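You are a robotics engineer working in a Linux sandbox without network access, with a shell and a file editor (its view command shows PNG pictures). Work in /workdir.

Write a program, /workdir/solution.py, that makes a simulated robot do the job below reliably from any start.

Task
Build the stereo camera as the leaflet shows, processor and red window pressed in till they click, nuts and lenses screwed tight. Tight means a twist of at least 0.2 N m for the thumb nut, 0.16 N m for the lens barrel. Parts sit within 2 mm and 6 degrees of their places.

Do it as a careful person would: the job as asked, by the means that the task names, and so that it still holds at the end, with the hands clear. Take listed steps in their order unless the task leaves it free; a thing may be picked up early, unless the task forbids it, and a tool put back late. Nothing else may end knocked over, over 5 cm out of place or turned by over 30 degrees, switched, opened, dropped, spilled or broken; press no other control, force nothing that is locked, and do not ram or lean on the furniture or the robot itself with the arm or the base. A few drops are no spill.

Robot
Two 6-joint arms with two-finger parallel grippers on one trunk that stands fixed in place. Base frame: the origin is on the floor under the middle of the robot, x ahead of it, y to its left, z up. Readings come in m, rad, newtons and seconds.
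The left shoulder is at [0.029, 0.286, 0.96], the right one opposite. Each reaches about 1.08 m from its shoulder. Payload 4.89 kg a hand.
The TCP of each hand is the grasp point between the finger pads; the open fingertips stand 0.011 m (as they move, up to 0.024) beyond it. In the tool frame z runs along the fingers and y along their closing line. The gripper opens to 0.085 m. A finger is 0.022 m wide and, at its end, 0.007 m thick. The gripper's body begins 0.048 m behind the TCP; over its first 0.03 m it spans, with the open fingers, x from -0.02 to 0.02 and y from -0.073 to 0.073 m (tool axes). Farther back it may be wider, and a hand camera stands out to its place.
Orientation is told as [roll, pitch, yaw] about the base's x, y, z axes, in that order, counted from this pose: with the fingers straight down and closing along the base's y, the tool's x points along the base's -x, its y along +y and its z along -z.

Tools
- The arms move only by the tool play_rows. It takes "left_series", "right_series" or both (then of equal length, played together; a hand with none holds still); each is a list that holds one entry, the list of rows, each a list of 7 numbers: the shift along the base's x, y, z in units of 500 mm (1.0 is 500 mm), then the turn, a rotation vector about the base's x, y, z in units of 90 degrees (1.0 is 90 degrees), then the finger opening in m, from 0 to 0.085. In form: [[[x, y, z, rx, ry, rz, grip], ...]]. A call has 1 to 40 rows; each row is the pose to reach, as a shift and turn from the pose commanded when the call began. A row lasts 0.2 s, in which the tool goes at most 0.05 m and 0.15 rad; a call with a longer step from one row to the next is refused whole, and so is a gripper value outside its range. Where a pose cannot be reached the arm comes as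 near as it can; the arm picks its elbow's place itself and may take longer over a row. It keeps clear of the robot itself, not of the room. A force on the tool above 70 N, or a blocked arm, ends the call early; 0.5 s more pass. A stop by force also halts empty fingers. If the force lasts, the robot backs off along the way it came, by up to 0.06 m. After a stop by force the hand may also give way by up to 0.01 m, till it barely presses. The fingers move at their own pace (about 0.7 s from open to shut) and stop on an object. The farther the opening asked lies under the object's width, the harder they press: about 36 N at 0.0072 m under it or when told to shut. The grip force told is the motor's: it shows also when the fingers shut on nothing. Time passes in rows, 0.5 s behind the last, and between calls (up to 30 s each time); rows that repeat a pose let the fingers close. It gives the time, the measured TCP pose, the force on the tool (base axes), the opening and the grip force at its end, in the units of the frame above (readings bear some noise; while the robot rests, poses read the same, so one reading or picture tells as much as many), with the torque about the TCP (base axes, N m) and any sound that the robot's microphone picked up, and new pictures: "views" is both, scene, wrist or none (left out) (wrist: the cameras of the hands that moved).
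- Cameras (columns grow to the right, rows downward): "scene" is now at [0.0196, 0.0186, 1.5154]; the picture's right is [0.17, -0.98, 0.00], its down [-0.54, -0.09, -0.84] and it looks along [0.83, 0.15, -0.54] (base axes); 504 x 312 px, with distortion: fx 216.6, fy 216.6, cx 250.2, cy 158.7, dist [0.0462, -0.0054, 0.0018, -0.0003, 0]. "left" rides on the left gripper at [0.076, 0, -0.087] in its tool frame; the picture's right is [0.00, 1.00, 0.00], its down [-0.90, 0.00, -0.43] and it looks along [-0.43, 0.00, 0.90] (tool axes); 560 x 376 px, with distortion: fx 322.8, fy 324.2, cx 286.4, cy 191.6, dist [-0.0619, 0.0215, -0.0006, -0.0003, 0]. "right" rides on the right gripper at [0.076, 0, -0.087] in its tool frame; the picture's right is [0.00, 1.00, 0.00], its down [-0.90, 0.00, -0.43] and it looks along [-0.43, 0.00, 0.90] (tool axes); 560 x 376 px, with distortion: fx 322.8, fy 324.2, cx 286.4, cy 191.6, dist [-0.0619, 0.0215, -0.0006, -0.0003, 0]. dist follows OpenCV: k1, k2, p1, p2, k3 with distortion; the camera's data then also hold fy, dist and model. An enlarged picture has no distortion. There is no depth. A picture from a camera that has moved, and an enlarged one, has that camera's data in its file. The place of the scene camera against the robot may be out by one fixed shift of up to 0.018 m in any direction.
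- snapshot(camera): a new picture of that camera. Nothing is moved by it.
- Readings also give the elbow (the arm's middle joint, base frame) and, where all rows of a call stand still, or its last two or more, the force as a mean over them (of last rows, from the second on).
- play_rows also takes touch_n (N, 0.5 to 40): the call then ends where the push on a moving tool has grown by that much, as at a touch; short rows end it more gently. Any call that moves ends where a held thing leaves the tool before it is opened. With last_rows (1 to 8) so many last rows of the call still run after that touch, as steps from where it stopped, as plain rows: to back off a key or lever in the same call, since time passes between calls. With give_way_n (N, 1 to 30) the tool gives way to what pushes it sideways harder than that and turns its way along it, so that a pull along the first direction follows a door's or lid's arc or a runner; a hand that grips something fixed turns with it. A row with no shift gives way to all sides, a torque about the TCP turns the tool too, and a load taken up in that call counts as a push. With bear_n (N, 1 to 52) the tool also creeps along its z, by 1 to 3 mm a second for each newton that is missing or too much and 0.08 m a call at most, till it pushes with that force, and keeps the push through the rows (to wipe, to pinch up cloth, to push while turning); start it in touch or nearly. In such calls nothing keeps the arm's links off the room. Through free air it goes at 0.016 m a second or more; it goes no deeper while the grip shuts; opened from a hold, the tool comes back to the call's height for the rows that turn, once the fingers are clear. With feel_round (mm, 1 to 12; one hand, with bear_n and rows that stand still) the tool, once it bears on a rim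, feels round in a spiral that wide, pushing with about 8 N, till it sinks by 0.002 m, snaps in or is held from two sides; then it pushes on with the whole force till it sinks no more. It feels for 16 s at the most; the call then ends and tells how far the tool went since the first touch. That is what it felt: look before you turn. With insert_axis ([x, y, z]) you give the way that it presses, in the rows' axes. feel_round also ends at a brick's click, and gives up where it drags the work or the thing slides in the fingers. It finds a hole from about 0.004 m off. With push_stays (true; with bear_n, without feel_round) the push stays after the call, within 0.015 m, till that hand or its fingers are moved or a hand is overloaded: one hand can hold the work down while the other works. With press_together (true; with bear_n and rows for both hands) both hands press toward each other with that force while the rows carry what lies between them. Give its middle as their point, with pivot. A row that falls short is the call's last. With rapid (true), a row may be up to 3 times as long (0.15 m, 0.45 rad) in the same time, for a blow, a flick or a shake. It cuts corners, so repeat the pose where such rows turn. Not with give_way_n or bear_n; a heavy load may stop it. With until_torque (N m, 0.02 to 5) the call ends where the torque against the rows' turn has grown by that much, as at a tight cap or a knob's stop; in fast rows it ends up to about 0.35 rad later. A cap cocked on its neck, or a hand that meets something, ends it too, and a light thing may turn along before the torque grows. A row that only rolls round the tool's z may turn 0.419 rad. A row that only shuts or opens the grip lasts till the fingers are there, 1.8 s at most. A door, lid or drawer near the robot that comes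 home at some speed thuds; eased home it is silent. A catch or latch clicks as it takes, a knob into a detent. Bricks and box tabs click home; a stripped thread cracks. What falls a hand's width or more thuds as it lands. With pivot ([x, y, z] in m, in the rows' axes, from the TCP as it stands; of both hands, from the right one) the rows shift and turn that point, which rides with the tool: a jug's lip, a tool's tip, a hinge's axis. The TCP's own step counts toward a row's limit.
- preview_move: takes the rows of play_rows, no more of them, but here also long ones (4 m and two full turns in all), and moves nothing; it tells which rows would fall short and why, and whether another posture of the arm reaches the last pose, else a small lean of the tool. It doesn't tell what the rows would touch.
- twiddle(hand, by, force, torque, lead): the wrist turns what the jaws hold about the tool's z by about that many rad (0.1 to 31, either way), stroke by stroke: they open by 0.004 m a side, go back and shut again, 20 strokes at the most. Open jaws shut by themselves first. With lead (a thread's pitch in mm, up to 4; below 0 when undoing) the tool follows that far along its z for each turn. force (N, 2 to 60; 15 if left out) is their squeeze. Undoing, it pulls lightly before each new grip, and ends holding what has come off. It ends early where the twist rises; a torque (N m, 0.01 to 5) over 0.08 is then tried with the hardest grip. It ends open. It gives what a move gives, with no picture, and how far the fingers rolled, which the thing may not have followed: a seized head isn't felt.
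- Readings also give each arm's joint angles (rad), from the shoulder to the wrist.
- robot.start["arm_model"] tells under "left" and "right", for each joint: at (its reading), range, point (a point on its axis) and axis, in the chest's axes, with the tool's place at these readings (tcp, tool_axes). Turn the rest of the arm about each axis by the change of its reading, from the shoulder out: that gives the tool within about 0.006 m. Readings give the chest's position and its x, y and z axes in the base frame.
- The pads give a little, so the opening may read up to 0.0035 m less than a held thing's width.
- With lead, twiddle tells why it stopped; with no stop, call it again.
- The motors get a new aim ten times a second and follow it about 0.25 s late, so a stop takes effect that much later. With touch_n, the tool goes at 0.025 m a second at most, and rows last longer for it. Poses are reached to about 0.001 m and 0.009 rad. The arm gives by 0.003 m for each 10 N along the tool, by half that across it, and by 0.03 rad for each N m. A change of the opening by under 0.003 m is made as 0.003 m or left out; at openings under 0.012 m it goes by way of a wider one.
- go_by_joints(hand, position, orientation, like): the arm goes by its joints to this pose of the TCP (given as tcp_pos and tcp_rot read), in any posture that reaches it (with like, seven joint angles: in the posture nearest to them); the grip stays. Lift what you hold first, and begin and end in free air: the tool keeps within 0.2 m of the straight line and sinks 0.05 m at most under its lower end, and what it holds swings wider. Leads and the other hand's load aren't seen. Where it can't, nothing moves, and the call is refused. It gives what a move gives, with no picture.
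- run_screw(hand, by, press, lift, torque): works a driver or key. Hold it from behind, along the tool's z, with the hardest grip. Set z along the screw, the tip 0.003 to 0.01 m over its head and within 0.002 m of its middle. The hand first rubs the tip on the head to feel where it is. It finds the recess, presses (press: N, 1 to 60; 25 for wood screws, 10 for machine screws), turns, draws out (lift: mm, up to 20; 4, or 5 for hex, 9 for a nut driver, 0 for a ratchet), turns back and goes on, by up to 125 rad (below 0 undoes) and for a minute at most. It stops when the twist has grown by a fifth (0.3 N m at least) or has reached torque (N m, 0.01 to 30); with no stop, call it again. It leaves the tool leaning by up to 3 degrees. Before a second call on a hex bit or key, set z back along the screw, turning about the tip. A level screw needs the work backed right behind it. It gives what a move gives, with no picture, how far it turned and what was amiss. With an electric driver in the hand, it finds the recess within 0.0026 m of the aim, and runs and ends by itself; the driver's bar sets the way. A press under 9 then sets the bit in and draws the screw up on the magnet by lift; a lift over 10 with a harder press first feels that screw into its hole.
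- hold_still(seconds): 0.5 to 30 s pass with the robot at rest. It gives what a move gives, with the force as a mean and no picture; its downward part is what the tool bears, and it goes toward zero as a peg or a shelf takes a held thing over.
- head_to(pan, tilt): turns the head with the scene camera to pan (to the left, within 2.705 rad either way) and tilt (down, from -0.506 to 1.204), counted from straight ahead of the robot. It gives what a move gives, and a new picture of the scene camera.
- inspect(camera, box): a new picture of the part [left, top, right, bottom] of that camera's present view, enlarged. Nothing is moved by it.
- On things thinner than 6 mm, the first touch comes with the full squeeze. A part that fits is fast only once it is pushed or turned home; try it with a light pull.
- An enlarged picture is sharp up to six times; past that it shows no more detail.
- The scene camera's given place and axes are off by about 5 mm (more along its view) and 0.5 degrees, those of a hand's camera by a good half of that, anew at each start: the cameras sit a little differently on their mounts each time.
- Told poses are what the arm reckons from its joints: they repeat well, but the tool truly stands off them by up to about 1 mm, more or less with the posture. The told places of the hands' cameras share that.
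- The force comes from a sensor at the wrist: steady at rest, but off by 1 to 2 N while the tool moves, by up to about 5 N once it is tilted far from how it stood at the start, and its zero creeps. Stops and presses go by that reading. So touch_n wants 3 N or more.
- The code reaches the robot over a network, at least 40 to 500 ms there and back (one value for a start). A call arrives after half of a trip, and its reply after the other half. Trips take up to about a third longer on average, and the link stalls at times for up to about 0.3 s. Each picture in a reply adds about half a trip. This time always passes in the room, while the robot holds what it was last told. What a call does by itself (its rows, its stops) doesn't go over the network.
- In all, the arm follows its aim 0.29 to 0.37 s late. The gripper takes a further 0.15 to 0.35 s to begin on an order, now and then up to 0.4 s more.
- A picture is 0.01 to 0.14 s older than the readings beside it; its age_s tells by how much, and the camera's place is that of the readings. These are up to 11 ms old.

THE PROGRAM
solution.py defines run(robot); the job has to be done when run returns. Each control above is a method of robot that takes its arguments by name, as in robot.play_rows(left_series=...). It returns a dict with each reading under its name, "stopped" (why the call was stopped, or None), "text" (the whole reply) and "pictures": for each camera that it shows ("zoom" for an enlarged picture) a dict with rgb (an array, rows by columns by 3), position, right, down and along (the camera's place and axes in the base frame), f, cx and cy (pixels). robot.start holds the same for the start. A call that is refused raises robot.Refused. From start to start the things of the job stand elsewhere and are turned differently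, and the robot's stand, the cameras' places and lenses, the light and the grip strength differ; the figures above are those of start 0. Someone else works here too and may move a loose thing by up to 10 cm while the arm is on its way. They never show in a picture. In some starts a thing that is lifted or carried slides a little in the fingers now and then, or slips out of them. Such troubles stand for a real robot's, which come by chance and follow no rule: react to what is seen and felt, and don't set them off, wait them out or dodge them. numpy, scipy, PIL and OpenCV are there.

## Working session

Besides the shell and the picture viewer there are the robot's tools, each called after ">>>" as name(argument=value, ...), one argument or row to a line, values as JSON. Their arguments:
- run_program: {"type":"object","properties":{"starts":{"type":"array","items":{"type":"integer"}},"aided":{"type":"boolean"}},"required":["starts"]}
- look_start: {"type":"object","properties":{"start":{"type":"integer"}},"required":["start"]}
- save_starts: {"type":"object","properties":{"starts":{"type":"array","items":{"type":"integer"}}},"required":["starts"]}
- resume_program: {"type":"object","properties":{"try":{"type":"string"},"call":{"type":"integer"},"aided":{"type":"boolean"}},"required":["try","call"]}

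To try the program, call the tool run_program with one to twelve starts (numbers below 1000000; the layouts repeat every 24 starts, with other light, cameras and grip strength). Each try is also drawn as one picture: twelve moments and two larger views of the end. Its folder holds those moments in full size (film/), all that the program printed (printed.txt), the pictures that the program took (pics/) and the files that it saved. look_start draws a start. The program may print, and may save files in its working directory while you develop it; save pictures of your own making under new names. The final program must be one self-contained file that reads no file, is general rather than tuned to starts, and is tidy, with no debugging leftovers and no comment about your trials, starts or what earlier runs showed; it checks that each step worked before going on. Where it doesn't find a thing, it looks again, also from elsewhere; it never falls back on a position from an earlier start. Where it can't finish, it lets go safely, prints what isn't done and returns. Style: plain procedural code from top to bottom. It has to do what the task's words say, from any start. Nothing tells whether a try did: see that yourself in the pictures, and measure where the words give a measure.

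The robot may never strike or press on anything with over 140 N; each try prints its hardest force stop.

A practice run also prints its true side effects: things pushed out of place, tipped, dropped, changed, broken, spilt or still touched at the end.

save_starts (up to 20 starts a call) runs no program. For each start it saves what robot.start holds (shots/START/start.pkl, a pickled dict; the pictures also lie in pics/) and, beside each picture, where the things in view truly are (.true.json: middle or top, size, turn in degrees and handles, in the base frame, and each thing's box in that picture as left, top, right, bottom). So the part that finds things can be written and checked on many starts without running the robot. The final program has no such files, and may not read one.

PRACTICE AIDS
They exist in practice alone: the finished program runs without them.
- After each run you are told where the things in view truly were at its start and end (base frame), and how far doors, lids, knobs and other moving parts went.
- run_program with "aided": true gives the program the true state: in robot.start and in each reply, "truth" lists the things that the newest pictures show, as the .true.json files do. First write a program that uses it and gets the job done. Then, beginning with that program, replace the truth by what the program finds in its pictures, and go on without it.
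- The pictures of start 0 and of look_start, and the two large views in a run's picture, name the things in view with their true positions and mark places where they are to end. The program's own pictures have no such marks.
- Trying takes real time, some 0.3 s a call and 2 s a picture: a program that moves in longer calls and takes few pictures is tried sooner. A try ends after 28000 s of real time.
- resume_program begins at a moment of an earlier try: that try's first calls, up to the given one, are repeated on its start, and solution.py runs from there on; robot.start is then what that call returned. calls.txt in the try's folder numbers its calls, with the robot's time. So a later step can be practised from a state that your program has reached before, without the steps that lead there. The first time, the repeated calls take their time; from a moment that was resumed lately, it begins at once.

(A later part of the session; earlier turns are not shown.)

>>> run_program(
  starts=[225,226,227,228,229,230,231,232,233,234,235,236],
)

```text
start 225: the program ran to its end; ended at 1136 s after 608 calls; force stops 0; side effects: none; picture: runs/064_start225/film.png
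truly, at the start (base frame, m): back plate middle [0.741, 0.107, 0.752], turned 108.0 degrees; sensor board middle [0.658, 0.349, 0.747], turned 149.0 degrees; filter cell middle [0.707, -0.108, 0.747], turned 146.0 degrees; sensor board middle [0.716, -0.256, 0.747], turned 27.0 degrees; filter cell middle [0.762, -0.065, 0.747], turned 15.0 degrees; dot projector middle [0.687, -0.168, 0.752], turned -116.0 degrees; front cover middle [0.943, 0.31, 0.757], turned -71.0 degrees; processor module middle [0.799, 0.437, 0.749], turned 163.0 degrees; thumb nut middle [0.744, 0.393, 0.747], turned -108.0 degrees; thumb nut middle [0.634, 0.072, 0.747], turned 158.0 degrees; projector window middle [0.853, -0.178, 0.748], turned 58.0 degrees; lens barrel middle [0.727, 0.298, 0.756], turned 163.0 degrees; lens barrel middle [0.964, 0.127, 0.756], turned 47.0 degrees
truly, at the end (base frame, m): back plate middle [0.742, 0.107, 0.752], turned 105.0 degrees; sensor board middle [0.728, 0.161, 0.759], turned 105.0 degrees; filter cell middle [0.728, 0.161, 0.768], turned 145.0 degrees; filter cell middle [0.756, 0.055, 0.768], turned -15.0 degrees; front cover middle [0.742, 0.107, 0.767], turned 105.0 degrees; processor module middle [0.747, 0.089, 0.762], turned 105.0 degrees; thumb nut middle [0.771, -0.002, 0.762], turned -169.0 degrees; thumb nut middle [0.713, 0.216, 0.762], turned 103.0 degrees; projector window middle [0.737, 0.124, 0.786], turned 133.0 degrees; lens barrel middle [0.728, 0.16, 0.796], turned 154.0 degrees; lens barrel middle [0.756, 0.053, 0.796], turned 52.0 degrees
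The stereo camera is built.

start 226: the program ran to its end; ended at 1226 s after 674 calls; force stops 0; side effects: none; picture: runs/064_start226/film.png
truly, at the start (base frame, m): back plate middle [0.815, 0.171, 0.752], turned -79.0 degrees; sensor board middle [0.634, 0.364, 0.747], turned 169.0 degrees; filter cell middle [0.928, 0.246, 0.747], turned -26.0 degrees; sensor board middle [0.919, -0.203, 0.747], turned -161.0 degrees; filter cell middle [0.642, 0.025, 0.747], turned 67.0 degrees; dot projector middle [0.762, -0.289, 0.752], turned -68.0 degrees; front cover middle [0.996, -0.021, 0.757], turned 92.0 degrees; processor module middle [0.685, 0.128, 0.749], turned 140.0 degrees; thumb nut middle [0.932, 0.161, 0.747], turned -136.0 degrees; thumb nut middle [0.793, -0.135, 0.747], turned -124.0 degrees; projector window middle [0.914, 0.018, 0.748], turned 9.0 degrees; lens barrel middle [0.795, 0.458, 0.756], turned -75.0 degrees; lens barrel middle [0.772, -0.01, 0.756], turned 162.0 degrees
truly, at the end (base frame, m): back plate middle [0.816, 0.172, 0.752], turned -81.0 degrees; sensor board middle [0.825, 0.118, 0.759], turned 99.0 degrees; filter cell middle [0.808, 0.227, 0.768], turned -32.0 degrees; sensor board middle [0.808, 0.227, 0.759], turned 99.0 degrees; filter cell middle [0.826, 0.117, 0.768], turned 61.0 degrees; front cover middle [0.816, 0.173, 0.767], turned -81.0 degrees; processor module middle [0.813, 0.191, 0.762], turned 99.0 degrees; thumb nut middle [0.834, 0.061, 0.762], turned 162.0 degrees; thumb nut middle [0.798, 0.284, 0.762], turned -179.0 degrees; projector window middle [0.819, 0.155, 0.786], turned -41.0 degrees; lens barrel middle [0.825, 0.118, 0.796], turned -88.0 degrees; lens barrel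 middle [0.807, 0.227, 0.796], turned 178.0 degrees
Setback: the dot projector has slid in the fingers
The stereo camera is built.

start 227: the program ran to its end; ended at 1451 s after 712 calls; force stops 0; side effects: none; picture: runs/064_start227/film.png
truly, at the start (base frame, m): back plate middle [0.817, 0.009, 0.752], turned 95.0 degrees; sensor board middle [0.648, 0.089, 0.747], turned 161.0 degrees; filter cell middle [0.633, 0.245, 0.747], turned 123.0 degrees; sensor board middle [0.807, -0.234, 0.747], turned 165.0 degrees; filter cell middle [0.639, -0.308, 0.747], turned 171.0 degrees; dot projector middle [0.637, -0.382, 0.752], turned -58.0 degrees; front cover middle [0.916, -0.102, 0.757], turned -89.0 degrees; processor module middle [0.718, 0.299, 0.749], turned -140.0 degrees; thumb nut middle [0.773, 0.249, 0.747], turned -78.0 degrees; thumb nut middle [0.743, -0.067, 0.747], turned 20.0 degrees; projector window middle [1.013, -0.118, 0.748], turned -94.0 degrees; lens barrel middle [0.855, 0.217, 0.756], turned 178.0 degrees; lens barrel middle [0.788, -0.433, 0.756], turned 107.0 degrees
truly, at the end (base frame, m): back plate middle [0.822, 0.009, 0.752], turned 89.0 degrees; sensor board middle [0.823, 0.064, 0.759], turned 89.0 degrees; filter cell middle [0.823, 0.064, 0.768], turned 76.0 degrees; sensor board middle [0.821, -0.047, 0.759], turned 89.0 degrees; front cover middle [0.822, 0.008, 0.767], turned 89.0 degrees; processor module middle [0.822, -0.01, 0.762], turned -91.0 degrees; thumb nut middle [0.824, 0.122, 0.762], turned -162.0 degrees; thumb nut middle [0.82, -0.104, 0.762], turned -14.0 degrees; projector window middle [0.823, 0.026, 0.786], turned -32.0 degrees; lens barrel middle [0.823, 0.063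, 0.796], turned 166.0 degrees; lens barrel middle [0.821, -0.047, 0.796], turned 143.0 degrees; wooden sleeve middle [0.815, 0.645, 0.808], turned -90.0 degrees
Setback: the processor is not where it was
Setback: the processor slipped out of the fingers
Setback: the sensor board has slid in the fingers
Setback: the front cover slipped out of the fingers
Setback: the front cover slipped out of the fingers
Setback: the thumb nut slipped out of the fingers
The stereo camera is built.

start 228: the program ran to its end; ended at 1128 s after 605 calls; force stops 0; side effects: none; picture: runs/064_start228/film.png
truly, at the start (base frame, m): back plate middle [0.772, 0.184, 0.752], turned 55.0 degrees; sensor board middle [0.708, 0.447, 0.747], turned -69.0 degrees; filter cell middle [0.85, 0.475, 0.747], turned 154.0 degrees; sensor board middle [0.792, -0.132, 0.747], turned 114.0 degrees; filter cell middle [0.615, 0.359, 0.747], turned 68.0 degrees; dot projector middle [0.754, -0.063, 0.752], turned 2.0 degrees; front cover middle [0.929, 0.207, 0.757], turned 94.0 degrees; processor module middle [0.662, 0.372, 0.749], turned 142.0 degrees; thumb nut middle [0.633, 0.282, 0.747], turned 151.0 degrees; thumb nut middle [0.932, -0.071, 0.747], turned 140.0 degrees; projector window middle [1.006, -0.147, 0.748], turned -109.0 degrees; lens barrel middle [0.771, 0.365, 0.756], turned -55.0 degrees; lens barrel middle [0.852, 0.013, 0.756], turned 126.0 degrees
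truly, at the end (base frame, m): back plate middle [0.78, 0.179, 0.752], turned 58.0 degrees; sensor board middle [0.81, 0.225, 0.759], turned -122.0 degrees; filter cell middle [0.809, 0.225, 0.768], turned 173.0 degrees; sensor board middle [0.751, 0.132, 0.759], turned -122.0 degrees; filter cell middle [0.751, 0.132, 0.768], turned 67.0 degrees; dot projector middle [0.79, 0.194, 0.762], turned 75.0 degrees; front cover middle [0.78, 0.179, 0.767], turned 58.0 degrees; processor module middle [0.77, 0.163, 0.762], turned 58.0 degrees; thumb nut middle [0.84, 0.275, 0.762], turned 153.0 degrees; thumb nut middle [0.721, 0.083, 0.762], turned 150.0 degrees; projector window middle [0.79, 0.195, 0.786], turned -52.0 degrees; lens barrel middle [0.809, 0.226, 0.796], turned -54.0 degrees; lens barrel middle [0.751, 0.133, 0.796], turned 131.0 degrees
Setback: the filter cell is not where it was
The stereo camera is built.

start 229: the program ran to its end; ended at 1318 s after 640 calls; force stops 0; side effects: none; picture: runs/064_start229/film.png
truly, at the start (base frame, m): back plate middle [0.814, 0.065, 0.752], turned -86.0 degrees; sensor board middle [0.795, 0.325, 0.747], turned -179.0 degrees; filter cell middle [0.763, 0.422, 0.747], turned 75.0 degrees; sensor board middle [0.707, -0.21, 0.747], turned -63.0 degrees; filter cell middle [0.81, -0.131, 0.747], turned 50.0 degrees; dot projector middle [0.927, -0.261, 0.752], turned -89.0 degrees; front cover middle [0.916, 0.139, 0.757], turned -83.0 degrees; processor module middle [0.711, 0.105, 0.749], turned 108.0 degrees; thumb nut middle [0.759, 0.247, 0.747], turned -145.0 degrees; thumb nut middle [0.887, -0.046, 0.747], turned 20.0 degrees; projector window middle [0.992, -0.18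, 0.748], turned 108.0 degrees; lens barrel middle [0.976, -0.101, 0.756], turned 164.0 degrees; lens barrel middle [0.866, -0.279, 0.756], turned -127.0 degrees
truly, at the end (base frame, m): back plate middle [0.813, 0.066, 0.752], turned -88.0 degrees; sensor board middle [0.815, 0.01, 0.759], turned 92.0 degrees; filter cell middle [0.815, 0.01, 0.768], turned 16.0 degrees; front cover middle [0.813, 0.066, 0.767], turned -88.0 degrees; processor module middle [0.812, 0.085, 0.762], turned 92.0 degrees; thumb nut middle [0.817, -0.047, 0.762], turned 133.0 degrees; thumb nut middle [0.809, 0.178, 0.762], turned -38.0 degrees; projector window middle [0.814, 0.048, 0.786], turned 169.0 degrees; lens barrel middle [0.811, 0.121, 0.796], turned 170.0 degrees; lens barrel middle [0.815, 0.011, 0.796], turned -104.0 degrees
The stereo camera is built.

start 230: the program ran to its end; ended at 1066 s after 594 calls; force stops 0; side effects: none; picture: runs/064_start230/film.png
truly, at the start (base frame, m): back plate middle [0.862, 0.236, 0.752], turned 38.0 degrees; sensor board middle [1.043, 0.22, 0.747], turned 123.0 degrees; filter cell middle [0.655, 0.281, 0.747], turned -180.0 degrees; sensor board middle [0.687, 0.06, 0.747], turned 134.0 degrees; filter cell middle [0.717, 0.191, 0.747], turned -141.0 degrees; dot projector middle [0.546, 0.201, 0.752], turned 44.0 degrees; front cover middle [0.876, 0.079, 0.757], turned 33.0 degrees; processor module middle [0.902, 0.483, 0.749], turned -96.0 degrees; thumb nut middle [0.935, 0.397, 0.747], turned -179.0 degrees; thumb nut middle [0.763, -0.104, 0.747], turned 16.0 degrees; projector window middle [0.602, 0.158, 0.748], turned 64.0 degrees; lens barrel middle [0.808, 0.344, 0.756], turned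 158.0 degrees; lens barrel middle [0.455, -0.073, 0.756], turned -145.0 degrees
truly, at the end (base frame, m): back plate middle [0.817, 0.22, 0.752], turned 66.0 degrees; sensor board middle [0.794, 0.169, 0.759], turned -114.0 degrees; filter cell middle [0.841, 0.27, 0.768], turned -159.0 degrees; sensor board middle [0.84, 0.27, 0.759], turned -114.0 degrees; filter cell middle [0.794, 0.169, 0.768], turned -119.0 degrees; front cover middle [0.817, 0.219, 0.767], turned 66.0 degrees; processor module middle [0.809, 0.203, 0.762], turned -115.0 degrees; thumb nut middle [0.864, 0.323, 0.762], turned 175.0 degrees; thumb nut middle [0.771, 0.117, 0.762], turned 62.0 degrees; projector window middle [0.824, 0.236, 0.786], turned 130.0 degrees; lens barrel middle [0.84, 0.27, 0.796], turned 168.0 degrees; lens barrel middle [0.795, 0.169, 0.796], turned -118.0 degrees
Setback: the thumb nut is not where it was
The stereo camera is built.

start 231: the program ran to its end; ended at 1482 s after 720 calls; force stops 0; side effects: none; picture: runs/064_start231/film.png
truly, at the start (base frame, m): back plate middle [0.89, -0.144, 0.752], turned -1.0 degrees; sensor board middle [0.823, 0.154, 0.747], turned 138.0 degrees; filter cell middle [0.7, 0.08, 0.747], turned -157.0 degrees; sensor board middle [0.78, 0.038, 0.747], turned 3.0 degrees; dot projector middle [0.776, -0.054, 0.752], turned 176.0 degrees; front cover middle [0.92, 0.209, 0.757], turned -84.0 degrees; processor module middle [0.717, 0.246, 0.749], turned 109.0 degrees; thumb nut middle [0.77, 0.375, 0.747], turned -65.0 degrees; thumb nut middle [0.695, -0.322, 0.747], turned -57.0 degrees; projector window middle [0.815, -0.253, 0.748], turned -135.0 degrees; lens barrel middle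 [0.807, 0.445, 0.756], turned -69.0 degrees; lens barrel middle [0.654, -0.155, 0.756], turned 73.0 degrees
truly, at the end (base frame, m): back plate middle [0.773, -0.142, 0.752], turned -49.0 degrees; sensor board middle [0.737, -0.101, 0.759], turned 131.0 degrees; filter cell middle [0.737, -0.1, 0.768], turned 166.0 degrees; sensor board middle [0.809, -0.184, 0.759], turned -49.0 degrees; front cover middle [0.773, -0.142, 0.767], turned -48.0 degrees; processor module middle [0.76, -0.128, 0.762], turned 131.0 degrees; thumb nut middle [0.698, -0.058, 0.762], turned -118.0 degrees; thumb nut middle [0.848, -0.227, 0.762], turned -101.0 degrees; projector window middle [0.785, -0.156, 0.786], turned 178.0 degrees; lens barrel middle [0.736, -0.101, 0.796], turned -112.0 degrees; lens barrel middle [0.81, -0.184, 0.796], turned 60.0 degrees
Setback: the back plate slipped out of the fingers
Setback: the dot projector slipped out of the fingers
Setback: the dot projector is not where it was
Setback: the filter cell has slid in the fingers
The stereo camera is built.

start 232: the program ran to its end; ended at 1294 s after 626 calls; force stops 0; side effects: none; picture: runs/064_start232/film.png
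truly, at the start (base frame, m): back plate middle [0.835, 0.16, 0.752], turned -87.0 degrees; sensor board middle [0.999, 0.298, 0.747], turned -13.0 degrees; filter cell middle [0.633, 0.117, 0.747], turned -174.0 degrees; sensor board middle [0.755, 0.065, 0.747], turned -153.0 degrees; filter cell middle [0.736, -0.017, 0.747], turned 97.0 degrees; dot projector middle [0.702, 0.049, 0.752], turned -61.0 degrees; front cover middle [0.915, 0.145, 0.757], turned -90.0 degrees; processor module middle [0.815, 0.341, 0.749], turned -62.0 degrees; thumb nut middle [0.756, 0.128, 0.747], turned 68.0 degrees; thumb nut middle [0.648, -0.046, 0.747], turned 36.0 degrees; projector window middle [0.764, 0.195, 0.748], turned 78.0 degrees; lens barrel middle [0.979, 0.219, 0.756], turned 14.0 degrees; lens barrel middle [0.889, -0.157, 0.756], turned -138.0 degrees
truly, at the end (base frame, m): back plate middle [0.837, 0.161, 0.752], turned -90.0 degrees; sensor board middle [0.837, 0.216, 0.759], turned -90.0 degrees; filter cell middle [0.837, 0.106, 0.768], turned 156.0 degrees; sensor board middle [0.837, 0.106, 0.759], turned 90.0 degrees; filter cell middle [0.838, 0.216, 0.768], turned 96.0 degrees; dot projector middle [0.837, 0.143, 0.762], turned -136.0 degrees; front cover middle [0.837, 0.162, 0.767], turned -90.0 degrees; processor module middle [0.837, 0.18, 0.762], turned -90.0 degrees; thumb nut middle [0.838, 0.274, 0.762], turned 66.0 degrees; thumb nut middle [0.837, 0.048, 0.762], turned -17.0 degrees; projector window middle [0.837, 0.144, 0.786], turned 18.0 degrees; lens barrel middle [0.837, 0.107, 0.796], turned 7.0 degrees; lens barrel middle [0.838, 0.217, 0.796], turned -134.0 degrees
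The stereo camera is built.

start 233: the program ran to its end; ended at 1374 s after 635 calls; force stops 0; side effects: none; picture: runs/064_start233/film.png
truly, at the start (base frame, m): back plate middle [0.764, 0.121, 0.752], turned -94.0 degrees; sensor board middle [0.96, 0.233, 0.747], turned 88.0 degrees; filter cell middle [0.689, 0.255, 0.747], turned 116.0 degrees; sensor board middle [0.684, -0.108, 0.747], turned 102.0 degrees; filter cell middle [0.85, -0.148, 0.747], turned 125.0 degrees; dot projector middle [0.767, -0.138, 0.752], turned -125.0 degrees; front cover middle [0.865, 0.162, 0.757], turned -97.0 degrees; processor module middle [0.763, 0.341, 0.749], turned 48.0 degrees; thumb nut middle [0.819, 0.361, 0.747], turned 3.0 degrees; projector window middle [0.803, -0.195, 0.748], turned -115.0 degrees; lens barrel middle [0.691, 0.346, 0.756], turned 30.0 degrees; lens barrel middle [0.658, 0.106, 0.756], turned -134.0 degrees; wooden sleeve middle [0.815, 0.745, 0.808], turned -90.0 degrees
truly, at the end (base frame, m): back plate middle [0.763, 0.121, 0.752], turned -95.0 degrees; sensor board middle [0.768, 0.176, 0.759], turned 85.0 degrees; filter cell middle [0.759, 0.066, 0.768], turned 67.0 degrees; front cover middle [0.764, 0.121, 0.767], turned -95.0 degrees; processor module middle [0.765, 0.14, 0.762], turned 85.0 degrees; thumb nut middle [0.754, 0.009, 0.762], turned -87.0 degrees; thumb nut middle [0.773, 0.234, 0.762], turned 117.0 degrees; projector window middle [0.762, 0.103, 0.786], turned -58.0 degrees; lens barrel middle [0.769, 0.176, 0.796], turned 32.0 degrees; lens barrel middle [0.759, 0.067, 0.796], turned -131.0 degrees
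The stereo camera is built.

start 234: the program ran to its end; ended at 1709 s after 787 calls; force stops 0; side effects: none; picture: runs/064_start234/film.png
truly, at the start (base frame, m): back plate middle [0.806, 0.006, 0.752], turned 91.0 degrees; sensor board middle [0.667, 0.11, 0.747], turned 135.0 degrees; filter cell middle [0.856, 0.33, 0.747], turned 18.0 degrees; sensor board middle [0.854, -0.178, 0.747], turned -109.0 degrees; filter cell middle [0.841, -0.384, 0.747], turned -14.0 degrees; dot projector middle [0.875, -0.077, 0.752], turned 98.0 degrees; front cover middle [0.936, 0.093, 0.757], turned 64.0 degrees; processor module middle [0.715, 0.337, 0.749], turned -169.0 degrees; thumb nut middle [0.788, 0.184, 0.747], turned 92.0 degrees; thumb nut middle [0.735, -0.253, 0.747], turned -94.0 degrees; projector window middle [0.706, -0.44, 0.748], turned -26.0 degrees; lens barrel middle [0.713, 0.227, 0.756], turned -20.0 degrees; lens barrel middle [0.786, -0.256, 0.756], turned -180.0 degrees
truly, at the end (base frame, m): back plate middle [0.808, 0.006, 0.752], turned 89.0 degrees; sensor board middle [0.808, 0.061, 0.759], turned 89.0 degrees; filter cell middle [0.808, 0.06, 0.768], turned -29.0 degrees; sensor board middle [0.807, -0.05, 0.759], turned -91.0 degrees; front cover middle [0.808, 0.005, 0.767], turned 89.0 degrees; processor module middle [0.807, -0.013, 0.762], turned -91.0 degrees; thumb nut middle [0.809, 0.119, 0.762], turned 68.0 degrees; thumb nut middle [0.806, -0.107, 0.762], turned -120.0 degrees; projector window middle [0.808, 0.023, 0.786], turned -39.0 degrees; lens barrel middle [0.809, 0.06, 0.796], turned -24.0 degrees; lens barrel middle [0.807, -0.05, 0.796], turned -160.0 degrees; wooden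 sleeve middle [0.815, 0.645, 0.808], turned -90.0 degrees
Setback: the sensor board has slid in the fingers
Setback: the red window slipped out of the fingers
Setback: the red window slipped out of the fingers
Setback: the red window slipped out of the fingers
Setback: the red window slipped out of the fingers
Setback: the red window slipped out of the fingers
Setback: the lens barrel slipped out of the fingers
The stereo camera is built.

start 235: the program ran to its end; ended at 1262 s after 633 calls; force stops 0; side effects: none; picture: runs/064_start235/film.png
truly, at the start (base frame, m): back plate middle [0.832, 0.088, 0.752], turned -89.0 degrees; sensor board middle [0.808, 0.283, 0.747], turned -163.0 degrees; filter cell middle [0.66, 0.17, 0.747], turned -178.0 degrees; sensor board middle [0.756, -0.246, 0.747], turned 143.0 degrees; filter cell middle [0.943, -0.094, 0.747], turned -163.0 degrees; dot projector middle [0.713, -0.042, 0.752], turned 166.0 degrees; front cover middle [0.932, 0.151, 0.757], turned -92.0 degrees; processor module middle [0.706, 0.393, 0.749], turned -142.0 degrees; thumb nut middle [0.837, 0.433, 0.747], turned -45.0 degrees; thumb nut middle [0.685, 0.111, 0.747], turned 117.0 degrees; projector window middle [0.95, -0.211, 0.748], turned -119.0 degrees; lens barrel middle [0.646, 0.424, 0.756], turned 68.0 degrees; lens barrel middle [0.786, -0.099, 0.756], turned 10.0 degrees
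truly, at the end (base frame, m): back plate middle [0.838, 0.088, 0.752], turned -89.0 degrees; sensor board middle [0.839, 0.033, 0.759], turned 91.0 degrees; filter cell middle [0.839, 0.033, 0.768], turned 155.0 degrees; dot projector middle [0.838, 0.07, 0.762], turned 107.0 degrees; front cover middle [0.839, 0.088, 0.767], turned -89.0 degrees; processor module middle [0.838, 0.107, 0.762], turned -89.0 degrees; thumb nut middle [0.837, 0.201, 0.762], turned -75.0 degrees; thumb nut middle [0.84, -0.025, 0.762], turned 122.0 degrees; projector window middle [0.839, 0.07, 0.786], turned -164.0 degrees; lens barrel middle [0.84, 0.033, 0.796], turned 45.0 degrees; lens barrel middle [0.838, 0.143, 0.796], turned 31.0 degrees
Setback: the sensor board slipped out of the fingers
The stereo camera is built.

start 236: the program ran to its end; ended at 1249 s after 688 calls; force stops 0; side effects: none; picture: runs/064_start236/film.png
truly, at the start (base frame, m): back plate middle [0.784, -0.061, 0.752], turned 92.0 degrees; sensor board middle [0.671, -0.066, 0.747], turned -134.0 degrees; filter cell middle [0.998, 0.198, 0.747], turned -41.0 degrees; sensor board middle [0.835, -0.262, 0.747], turned 149.0 degrees; filter cell middle [0.718, 0.014, 0.747], turned 16.0 degrees; dot projector middle [0.812, -0.404, 0.752], turned 59.0 degrees; front cover middle [0.911, 0.07, 0.757], turned -92.0 degrees; processor module middle [0.713, 0.233, 0.749], turned 134.0 degrees; thumb nut middle [0.863, 0.39, 0.747], turned -162.0 degrees; thumb nut middle [0.661, -0.142, 0.747], turned 70.0 degrees; projector window middle [0.664, -0.212, 0.748], turned 59.0 degrees; lens barrel middle [0.682, 0.418, 0.756], turned 34.0 degrees; lens barrel middle [0.866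, -0.118, 0.756], turned 51.0 degrees
truly, at the end (base frame, m): back plate middle [0.788, -0.061, 0.752], turned 89.0 degrees; sensor board middle [0.787, -0.115, 0.759], turned -91.0 degrees; filter cell middle [0.787, -0.115, 0.768], turned -58.0 degrees; sensor board middle [0.789, -0.005, 0.759], turned 89.0 degrees; filter cell middle [0.789, -0.005, 0.768], turned -14.0 degrees; front cover middle [0.788, -0.06, 0.767], turned 89.0 degrees; processor module middle [0.787, -0.08, 0.762], turned 89.0 degrees; thumb nut middle [0.786, -0.174, 0.762], turned 143.0 degrees; thumb nut middle [0.79, 0.052, 0.762], turned 15.0 degrees; projector window middle [0.788, -0.042, 0.786], turned 118.0 degrees; lens barrel middle [0.788, -0.005, 0.796], turned 7.0 degrees; lens barrel middle [0.787, -0.115, 0.796], turned 53.0 degrees
Setback: the front cover has slid in the fingers
Setback: the thumb nut slipped out of the fingers
Setback: the thumb nut is not where it was
The stereo camera is built.
```

View /workdir/runs/064_start234/film.png

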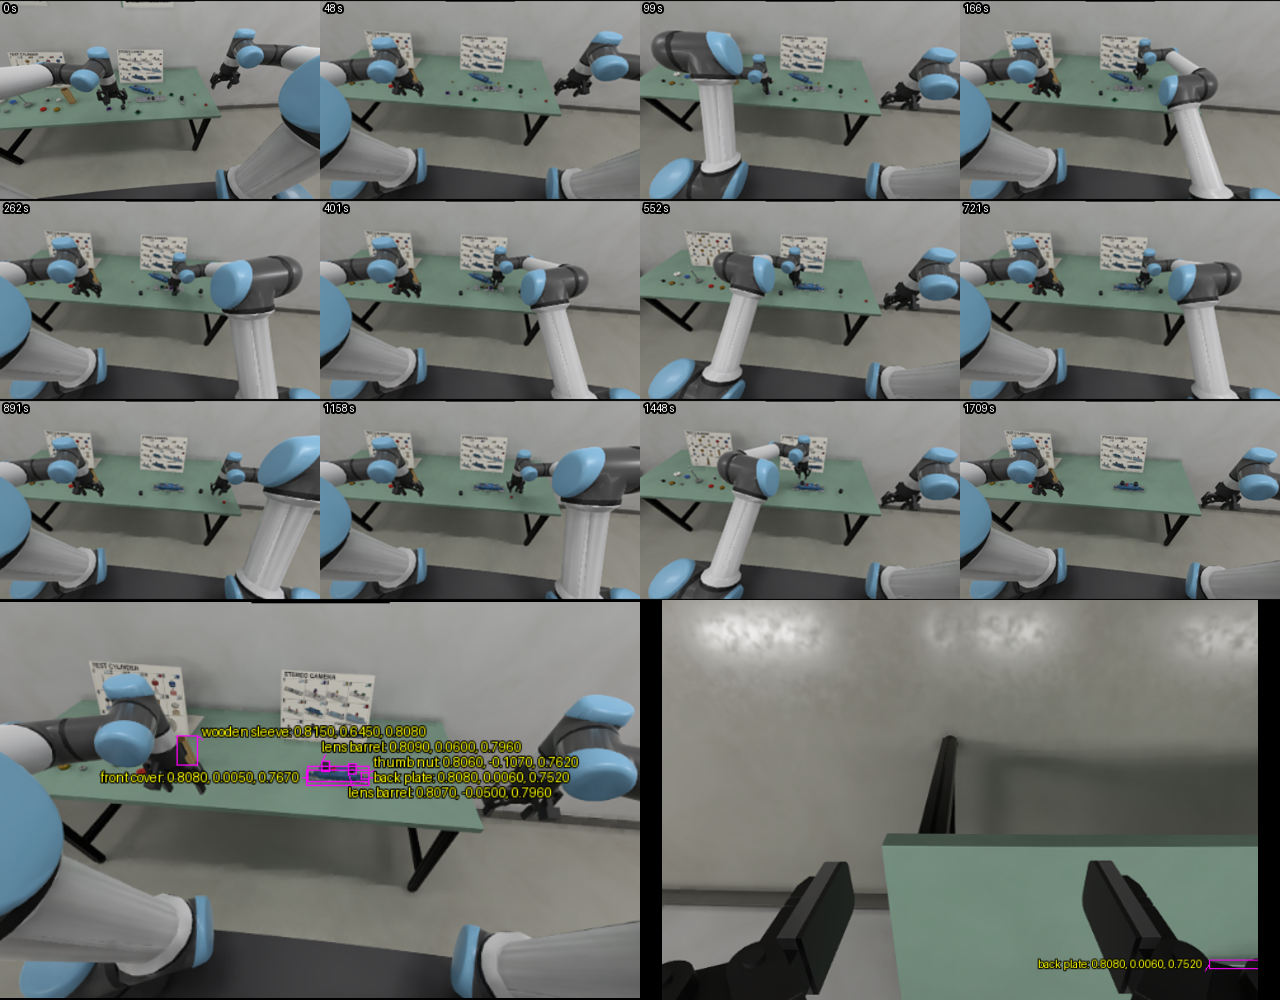

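```bash
cd /workdir && cp solution.py dev/solution_v4.py && cat src/10_models.py && ls runs/064_start234 runs/064_start234/film && ls *.png dev/*.png 2>/dev/null | head -40
```

```text
# ---------------------------------------------------------------- What the parts look like
# An edge is sampled as rows of five vectors: the point, the edge's direction, the way out of the
# part, the way it has to face the camera to be seen, and the tint that is stronger inside than outside.

ANY = np.zeros(3)
LIGHT = np.ones(3) / 3
DARK = -LIGHT
RED = np.array([1, -1, 0])
GOLD = np.array([0.7, 0.3, -1])
GREEN = np.array([-1, 1.5, -0.7])
BLUE = np.array([-1, -0.2, 1.1])
PURPLE = np.array([0.4, -1.1, 0.6])
VIOLET = np.array([-0.3, -0.9, 1])
GREY = np.array([1.2, -1.4, 0.5])
REDDER, GREENER, BLUER = np.eye(3)
NEAR, FAR = 1, -1


def ring(radius, z, tint, at=(0, 0), side=0, hole=False):
    count = int(np.clip(5 * radius, 20, 60))
    angles = (np.arange(count) + 0.5) * 2 * pi / count
    radial = np.column_stack([np.cos(angles), np.sin(angles), np.zeros(count)])
    out = -radial if hole else radial
    return np.stack([radial * radius + [*at, z], np.cross(Z, radial), out, side * out, np.tile(tint, (count, 1))], 1)


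def stripe(radius, low, high, tint):
    """The two borders of a band around a part."""
    edges = np.stack([ring(radius, z, tint, side=NEAR) for z in (low, high)])
    edges[0, :, 2], edges[1, :, 2] = -Z, Z
    return np.concatenate(edges)


def line(start, end, out, tint, side=0, step=2.0):
    start, end = np.array(start, float), np.array(end, float)
    length = norm(end - start)
    count = max(2, round(length / step))
    points = start + np.outer((np.arange(count) + 0.5) / count, end - start)
    vectors = (end - start) / length, out, side * out, tint
    return np.stack([points, *(np.tile(vector, (count, 1)) for vector in vectors)], 1)


def rectangle(sx, sy, z, tint, at=(0, 0), side=0, step=2.0, trim=1.0):
    lines = []
    for out, along, across, length in ((X, Y, sx, sy), (-X, Y, sx, sy), (Y, X, sy, sx), (-Y, X, sy, sx)):
        middle, half = [*at, z] + out * across / 2, along * (length / 2 - trim)
        lines.append(line(middle - half, middle + half, out, tint, side, step))
    return np.concatenate(lines)


def plate_edges():
    edges = [rectangle(257.7, 57, 9, GREY, step=4, trim=3),
             ring(10.48, 17.2, DARK, (18, 0), FAR), ring(10.48, 10, DARK, (18, 0), NEAR),
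             rectangle(18, 32, 11.25, DARK, (-19, 0), FAR), rectangle(18, 32, 10, DARK, (-19, 0), NEAR)]
    for s in (1, -1):
        edges += [rectangle(30.3, 30.3, 11.1, VIOLET, (55 * s, 0), FAR, trim=3),
                  rectangle(30.3, 30.3, 10, DARK, (55 * s, 0), NEAR, trim=3)]
        for z, side in ((10, NEAR), (16.35, FAR)):
            edges += [line((13.7 * s - 19, -10, z), (13.7 * s - 19, 10, z), s * X, DARK, side),
                      line((-24, 21.7 * s, z), (-14, 21.7 * s, z), s * Y, DARK, side)]
    return edges


def plate_solids():
    solids = [block(258, 58, 0, 9), drum(10.5, 9, 17.2, (18, 0))]
    for s in (1, -1):
        solids += [drum(3, 9, 24, (113 * s, 0)), block(2.2, 23, 9, 16.3, (12.6 * s - 19, 0)),
                   block(13, 2.2, 9, 16.3, (-19, 20.6 * s))]
        solids += [drum(1.5, 9, 18, (x + 16.5 * s, 16.5 * s)) for x in (55, -55)]
    return solids


def processor_edges():
    edges = [rectangle(22, 37.8, z, PURPLE, side=side, step=1.3) for z, side in ((1.6, FAR), (0, NEAR))]
    for s in (1, -1):
        edges.append(line((7.84 * s, -11, 18.15), (7.84 * s, 11, 18.15), s * X, PURPLE, FAR))
        edges += [line((fin - 0.4, 13 * s, 18.15), (fin + 0.4, 13 * s, 18.15), s * Y, PURPLE, FAR)
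                  for fin in 3.57 * np.arange(-2, 3)]
    return edges


def cover_edges():
    edges = [rectangle(160.2, 53.4, 27.9, BLUE, side=FAR, step=5, trim=4),
             rectangle(159.2, 52.3, 0, BLUE, side=NEAR, step=5, trim=4)]
    for x, outer, inner, top in ((55, 16.74, 12.6, 34.5), (-55, 16.74, 12.6, 34.5), (18, 10.94, 7.18, 31.5)):
        edges += [ring(outer, top, REDDER, (x, 0)), ring(inner, top - 0.6, REDDER, (x, 0), NEAR, hole=True),
                  ring(inner + 0.4, top, REDDER, (x, 0), FAR, hole=True)]
    for s in (1, -1):
        edges.append(ring(3.53, 4.3, BLUER, (113 * s, 0), hole=True))
        for z, side in ((4.3, FAR), (0, NEAR)):
            edges.append(line((127 * s, -12, z), (127 * s, 12, z), s * X, BLUE, side))
            edges += [line((90 * s, 13.9 * t, z), (125 * s, 13.9 * t, z), t * Y, BLUE, side, 3) for t in (1, -1)]
    return edges


def part(name, edges, solids, radius, height, period, width, grip_at, grip_yaws=np.arange(24) * pi / 12):
    """The first two edges are the part's outline, the others are marks on it. The period is the turn after which
    it is the same again: 0 for a round one. It is held by its first solid, across its width, with the fingertips
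    at the height grip_at and the tool at one of the yaws."""
    return {"name": name, "edges": np.concatenate(edges), "marks": np.concatenate(edges[2:]),
            "solids": np.array(solids), "corners": np.concatenate([corners_of(solid) for solid in solids]),
            "radius": radius, "height": height, "period": period, "long": radius > 100,
            "width": width, "grip_at": grip_at, "grip_yaws": grip_yaws}


PARTS = {
    "plate": part("back plate", plate_edges(), plate_solids(), 132, 24, 2 * pi, 58, 2, (0, pi)),
    "processor": part("processor", processor_edges(), [block(16, 26, 1.6, 18), block(22, 38, 0, 1.6)],
                      22, 18.5, pi, 16, 7.5, (pi / 2, -pi / 2)),
    "projector": part("dot projector",
                      [ring(7.07, 22.5, GOLD, side=FAR), ring(6.98, 0.2, GOLD, side=NEAR),
                       ring(3.97, 24.1, GOLD, hole=True)],
                      [drum(7, 0, 24)], 7, 24, 0, 14, 10),
    "board": part("sensor board",
                  [rectangle(40.63, 40.63, 1.6, GREEN, side=FAR), rectangle(40.83, 40.83, 0, GREEN, side=NEAR),
                   ring(12.5, 13.1, -GREENER, side=FAR), ring(12.5, 1.6, -GREENER, side=NEAR),
                   ring(3.1, 1.65, RED, (16.53, 16.53)), ring(3.1, 1.65, RED, (-16.53, -16.53))],
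                  [drum(12.5, 0, 13.4), block(41, 41, 0, 1.6)], 29, 13.6, pi, 25, 4),
    "filter": part("filter cell",
                   [ring(9.06, 12.75, RED, side=FAR), ring(8.96, 0.56, RED, side=NEAR),
                    ring(6.55, 13.4, RED, hole=True)],
                   [drum(9, 0, 13.5)], 9, 14, 0, 18, 7),
    "cover": part("front cover", cover_edges(),
                  [block(160, 54, 0, 28.5), block(254, 28, 0, 4.3), drum(16.7, 0, 34.5, (55, 0)),
                   drum(16.7, 0, 34.5, (-55, 0)), drum(11, 0, 31.5, (18, 0))],
                  128, 35, 2 * pi, 54, 6, (0, pi)),
    "nut": part("thumb nut",
                [ring(12.24, 15.18, GREY, side=FAR), ring(12.82, 14.8, GREY, side=NEAR),
                 ring(3.49, 15, LIGHT, side=FAR, hole=True), ring(3.49, 14.6, LIGHT, side=NEAR, hole=True),
                 ring(3.4, 0.1, LIGHT, hole=True)],
                [drum(12.8, 5, 14.8), drum(8, 0, 5)], 13, 15, 0, 25.5, 4),
    "window": part("red window",
                   [ring(11.03, 14.3, RED, side=FAR), ring(11, 3.82, RED, side=NEAR), ring(6.98, 16.1, RED, hole=True)],
                   [drum(11, 4, 15), drum(7, 0, 4)], 11, 16, 0, 22, 7),
    "lens": part("lens barrel",
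                 [ring(15.4, 32.7, DARK, side=FAR), ring(15.96, 6, DARK, side=NEAR),
                  stripe(15.73, 28.95, 30.45, LIGHT)],
                 [drum(16, 6, 32.5), drum(12.5, 0, 6)], 16.5, 33, 0, 32.6, 17.5),
}
# Each part's colour against the table's, as logarithms: of red over green, of blue over green, and of brightness.
COLOURS = {"plate": (0.15, 0.1, 0), "processor": (0.55, 0.87, -0.8), "projector": (0.24, -0.68, -0.55),
           "board": (-0.58, -0.32, -0.65), "filter": (0.7, -0.7, -0.5), "cover": (-0.26, 0.38, -0.35),
           "nut": (0.15, 0.1, 0.15), "window": (1.1, 0.02, -0.7), "lens": (0.12, 0.1, -1.1)}
TUMBLING = ("processor", "projector", "filter", "nut", "window", "lens")


def top_up(pose):
    return pose[2, 2] > 0.84


def contour(kind, pose, eye):
    """The edges to look for: the part's own while its top faces up, else the rims and flanks of its solids."""
    model = PARTS[kind]
    if top_up(pose) or kind not in TUMBLING:
        return model["edges"]
    side, edges = np.cross(Z, carry(inv(pose), eye)), [model["marks"]]
    for solid in model["solids"]:
        sx, sy, (low, high) = width_of(solid, X), width_of(solid, Y), ends_of(solid)
        if model["period"]:
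            edges += [rectangle(sx, sy, z, ANY) for z in (low, high)]
            flanks = [(s * sx * X + t * sy * Y) / 2 for s in (1, -1) for t in (1, -1)]
        else:
            edges += [ring(sx / 2 - 0.2, z, ANY) for z in (low + 0.2, high - 0.2)]
            flanks = [s * sx / 2 * side / norm(side) for s in (1, -1)]
        edges += [line(flank + low * Z, flank + high * Z, flank / norm(flank), ANY, step=1.3) for flank in flanks]
    return np.concatenate(edges)


# The leaflet's steps. For each: the part, its place along the back plate, and heights above the table of its
# underside: where it clears what it goes into, under which it has found its way in, where it comes to
# rest, and where it is home.
STEPS = [dict(zip(("kind", "x", "over", "entered", "rest", "home"), step)) for step in (
    ("processor", -19, 19.5, 15.2, 13.1, 12),
    ("projector", 18, 20.5, 14.5, 10, 10),
    ("board", 55, 21, 16, 12, 12),
    ("board", -55, 21, 16, 12, 12),
    ("filter", 55, 28.5, 23.3, 21.1, 21.1),
    ("filter", -55, 28.5, 23.3, 21.1, 21.1),
    ("cover", 0, 38, 16, 10, 10),
    ("nut", 113, 27, 22.8, 21.3, 14.3),
    ("nut", -113, 27, 22.8, 21.3, 14.3),
    ("window", 18, 45, 41, 39, 37.9),
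    ("lens", 55, 47.5, 43.8, 42.5, 38.5),
    ("lens", -55, 47.5, 43.8, 42.5, 38.5))]
PRESSED = {"processor": 18.4, "window": 15.7}     # the height of the face to press on
SCREWED = {"nut": 0.2, "lens": 0.16}            # the twist that counts as tight, in N m
PITCH = 1


def tip_reach(opening):
    """How far the fingertips stand beyond the TCP."""
    return np.interp(opening, [20, 40, 60, 72, 85], [24.2, 22.6, 19.0, 15.7, 10.95])


def finger_edges(opening):
    tip, inner = tip_reach(opening), opening / 2
    edges = []
    for s in (1, -1):
        edges += [line((10.95, s * (inner + 1.55), tip - 36), (10.95, s * (inner + 1.55), tip - 8), -s * Y, LIGHT),
                  line((10.95, s * (inner + 6.58), tip - 33), (10.95, s * (inner + 6.58), tip - 13), s * Y, LIGHT),
                  line((-10.95, s * inner, tip - 36), (-10.95, s * inner, tip - 8), -s * Y, DARK),
                  line((-4, s * inner, tip), (4, s * inner, tip), -s * Y, DARK, step=1.3),
                  line((9.5, s * (inner + 1.5), tip - 1.28), (9.5, s * (inner + 5.8), tip - 1.28), Z, DARK, step=0.5),
                  line((10.95, s * (inner + 2.2), tip - 37.4), (10.95, s * (inner + 5.8), tip - 37.4), -Z, LIGHT,
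                       step=0.7)]
    return np.concatenate(edges)


def finger_boxes(opening):
    """The fingers and their knuckles, as boxes from corner to corner in the tool's frame."""
    tip, inner = tip_reach(opening), opening / 2
    return [((-width, s * inner, tip - back), (width, s * (inner + thick), tip - front))
            for width, thick, front, back in ((11, 6.5, 0, 6.5), (11, 13, 6.5, 38), (14, 27, 38, 65)) for s in (1, -1)]


BODY_BOXES = [((-20, -73, -78), (20, 73, -48)), ((-45, -45, -200), (45, 45, -78)), ((40, -30, -130), (100, 30, -72)),
              ((-60, -60, -310), (60, 60, -200))]


runs/064_start234:
calls.txt
film
film.png
pics
printed.txt
solution.py

runs/064_start234/film:
00_0s.png
01_48s.png
02_99s.png
03_166s.png
04_262s.png
05_401s.png
06_552s.png
07_721s.png
08_891s.png
09_1158s.png
10_1448s.png
11_1709s.png
```

```bash
cd /workdir && ls; ls dev | head -80; find . -iname "*leaf*" | head; ls runs | head -20; cat start0/pics/000_scene.true.json 2>/dev/null | head -50; ls start0/pics shots | head -40
```

```text
__pycache__
dev
mos.py
pics
runs
shots
solution.py
src
src_old1
src_old2
src_old3
src_old4
src_old5
src_old6
src_old7
start0
trace.txt
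b_15.py
b_c2.py
b_cov.py
b_drop.py
b_r6.py
b_rec.py
b_small.py
b_survey.py
b_torque.py
b_torque2.py
b_tq.py
b_tq2.py
b_win.py
core.py
dbg.py
e1.py
e2.py
e3.py
e4.py
e5.py
e6.py
e7.py
g_finger.py
g_fit.py
g_parts.py
g_plate.py
g_plate2.py
handeye.pkl
ins.py
lib0.py
margins.py
mc.py
mk.py
mkseeks.py
mont.py
off.py
ortho.py
rt.sh
seeks.pkl
set_barrel.pkl
set_board.pkl
set_cell.pkl
set_cover.pkl
set_module.pkl
set_nut.pkl
set_plate.pkl
set_projector.pkl
set_window.pkl
solution_v1.py
solution_v2.py
solution_v3.py
solution_v4.py
t_cal.py
t_cal2.py
t_fall.py
t_fit.py
t_proc.py
t_seek.py
t_seek2.py
t_tab.py
t_tab2.py
t_work.py
t_work2.py
tight.py
tr.sh
ts.sh
vs.py
vseek.py
x1.py
x1a.py
x1b.py
x2.py
./pics/leaflet.png
002_start1
003_start2
004_start2
005_start3
006_start3
007_start3
007_start5
007_start6
007_start8
008_start0
008_start4
008_start5
008_start6
009_start2
010_start2
011_start2
012_start2
013_start2
014_start3
014_start9
shots:
0
1
10
11
12
13
14
15
16
17
2
3
38
39
4
5
6
7
8
9

start0/pics:
000_left.json
000_left.png
000_right.json
000_right.png
000_scene.json
000_scene.png
```

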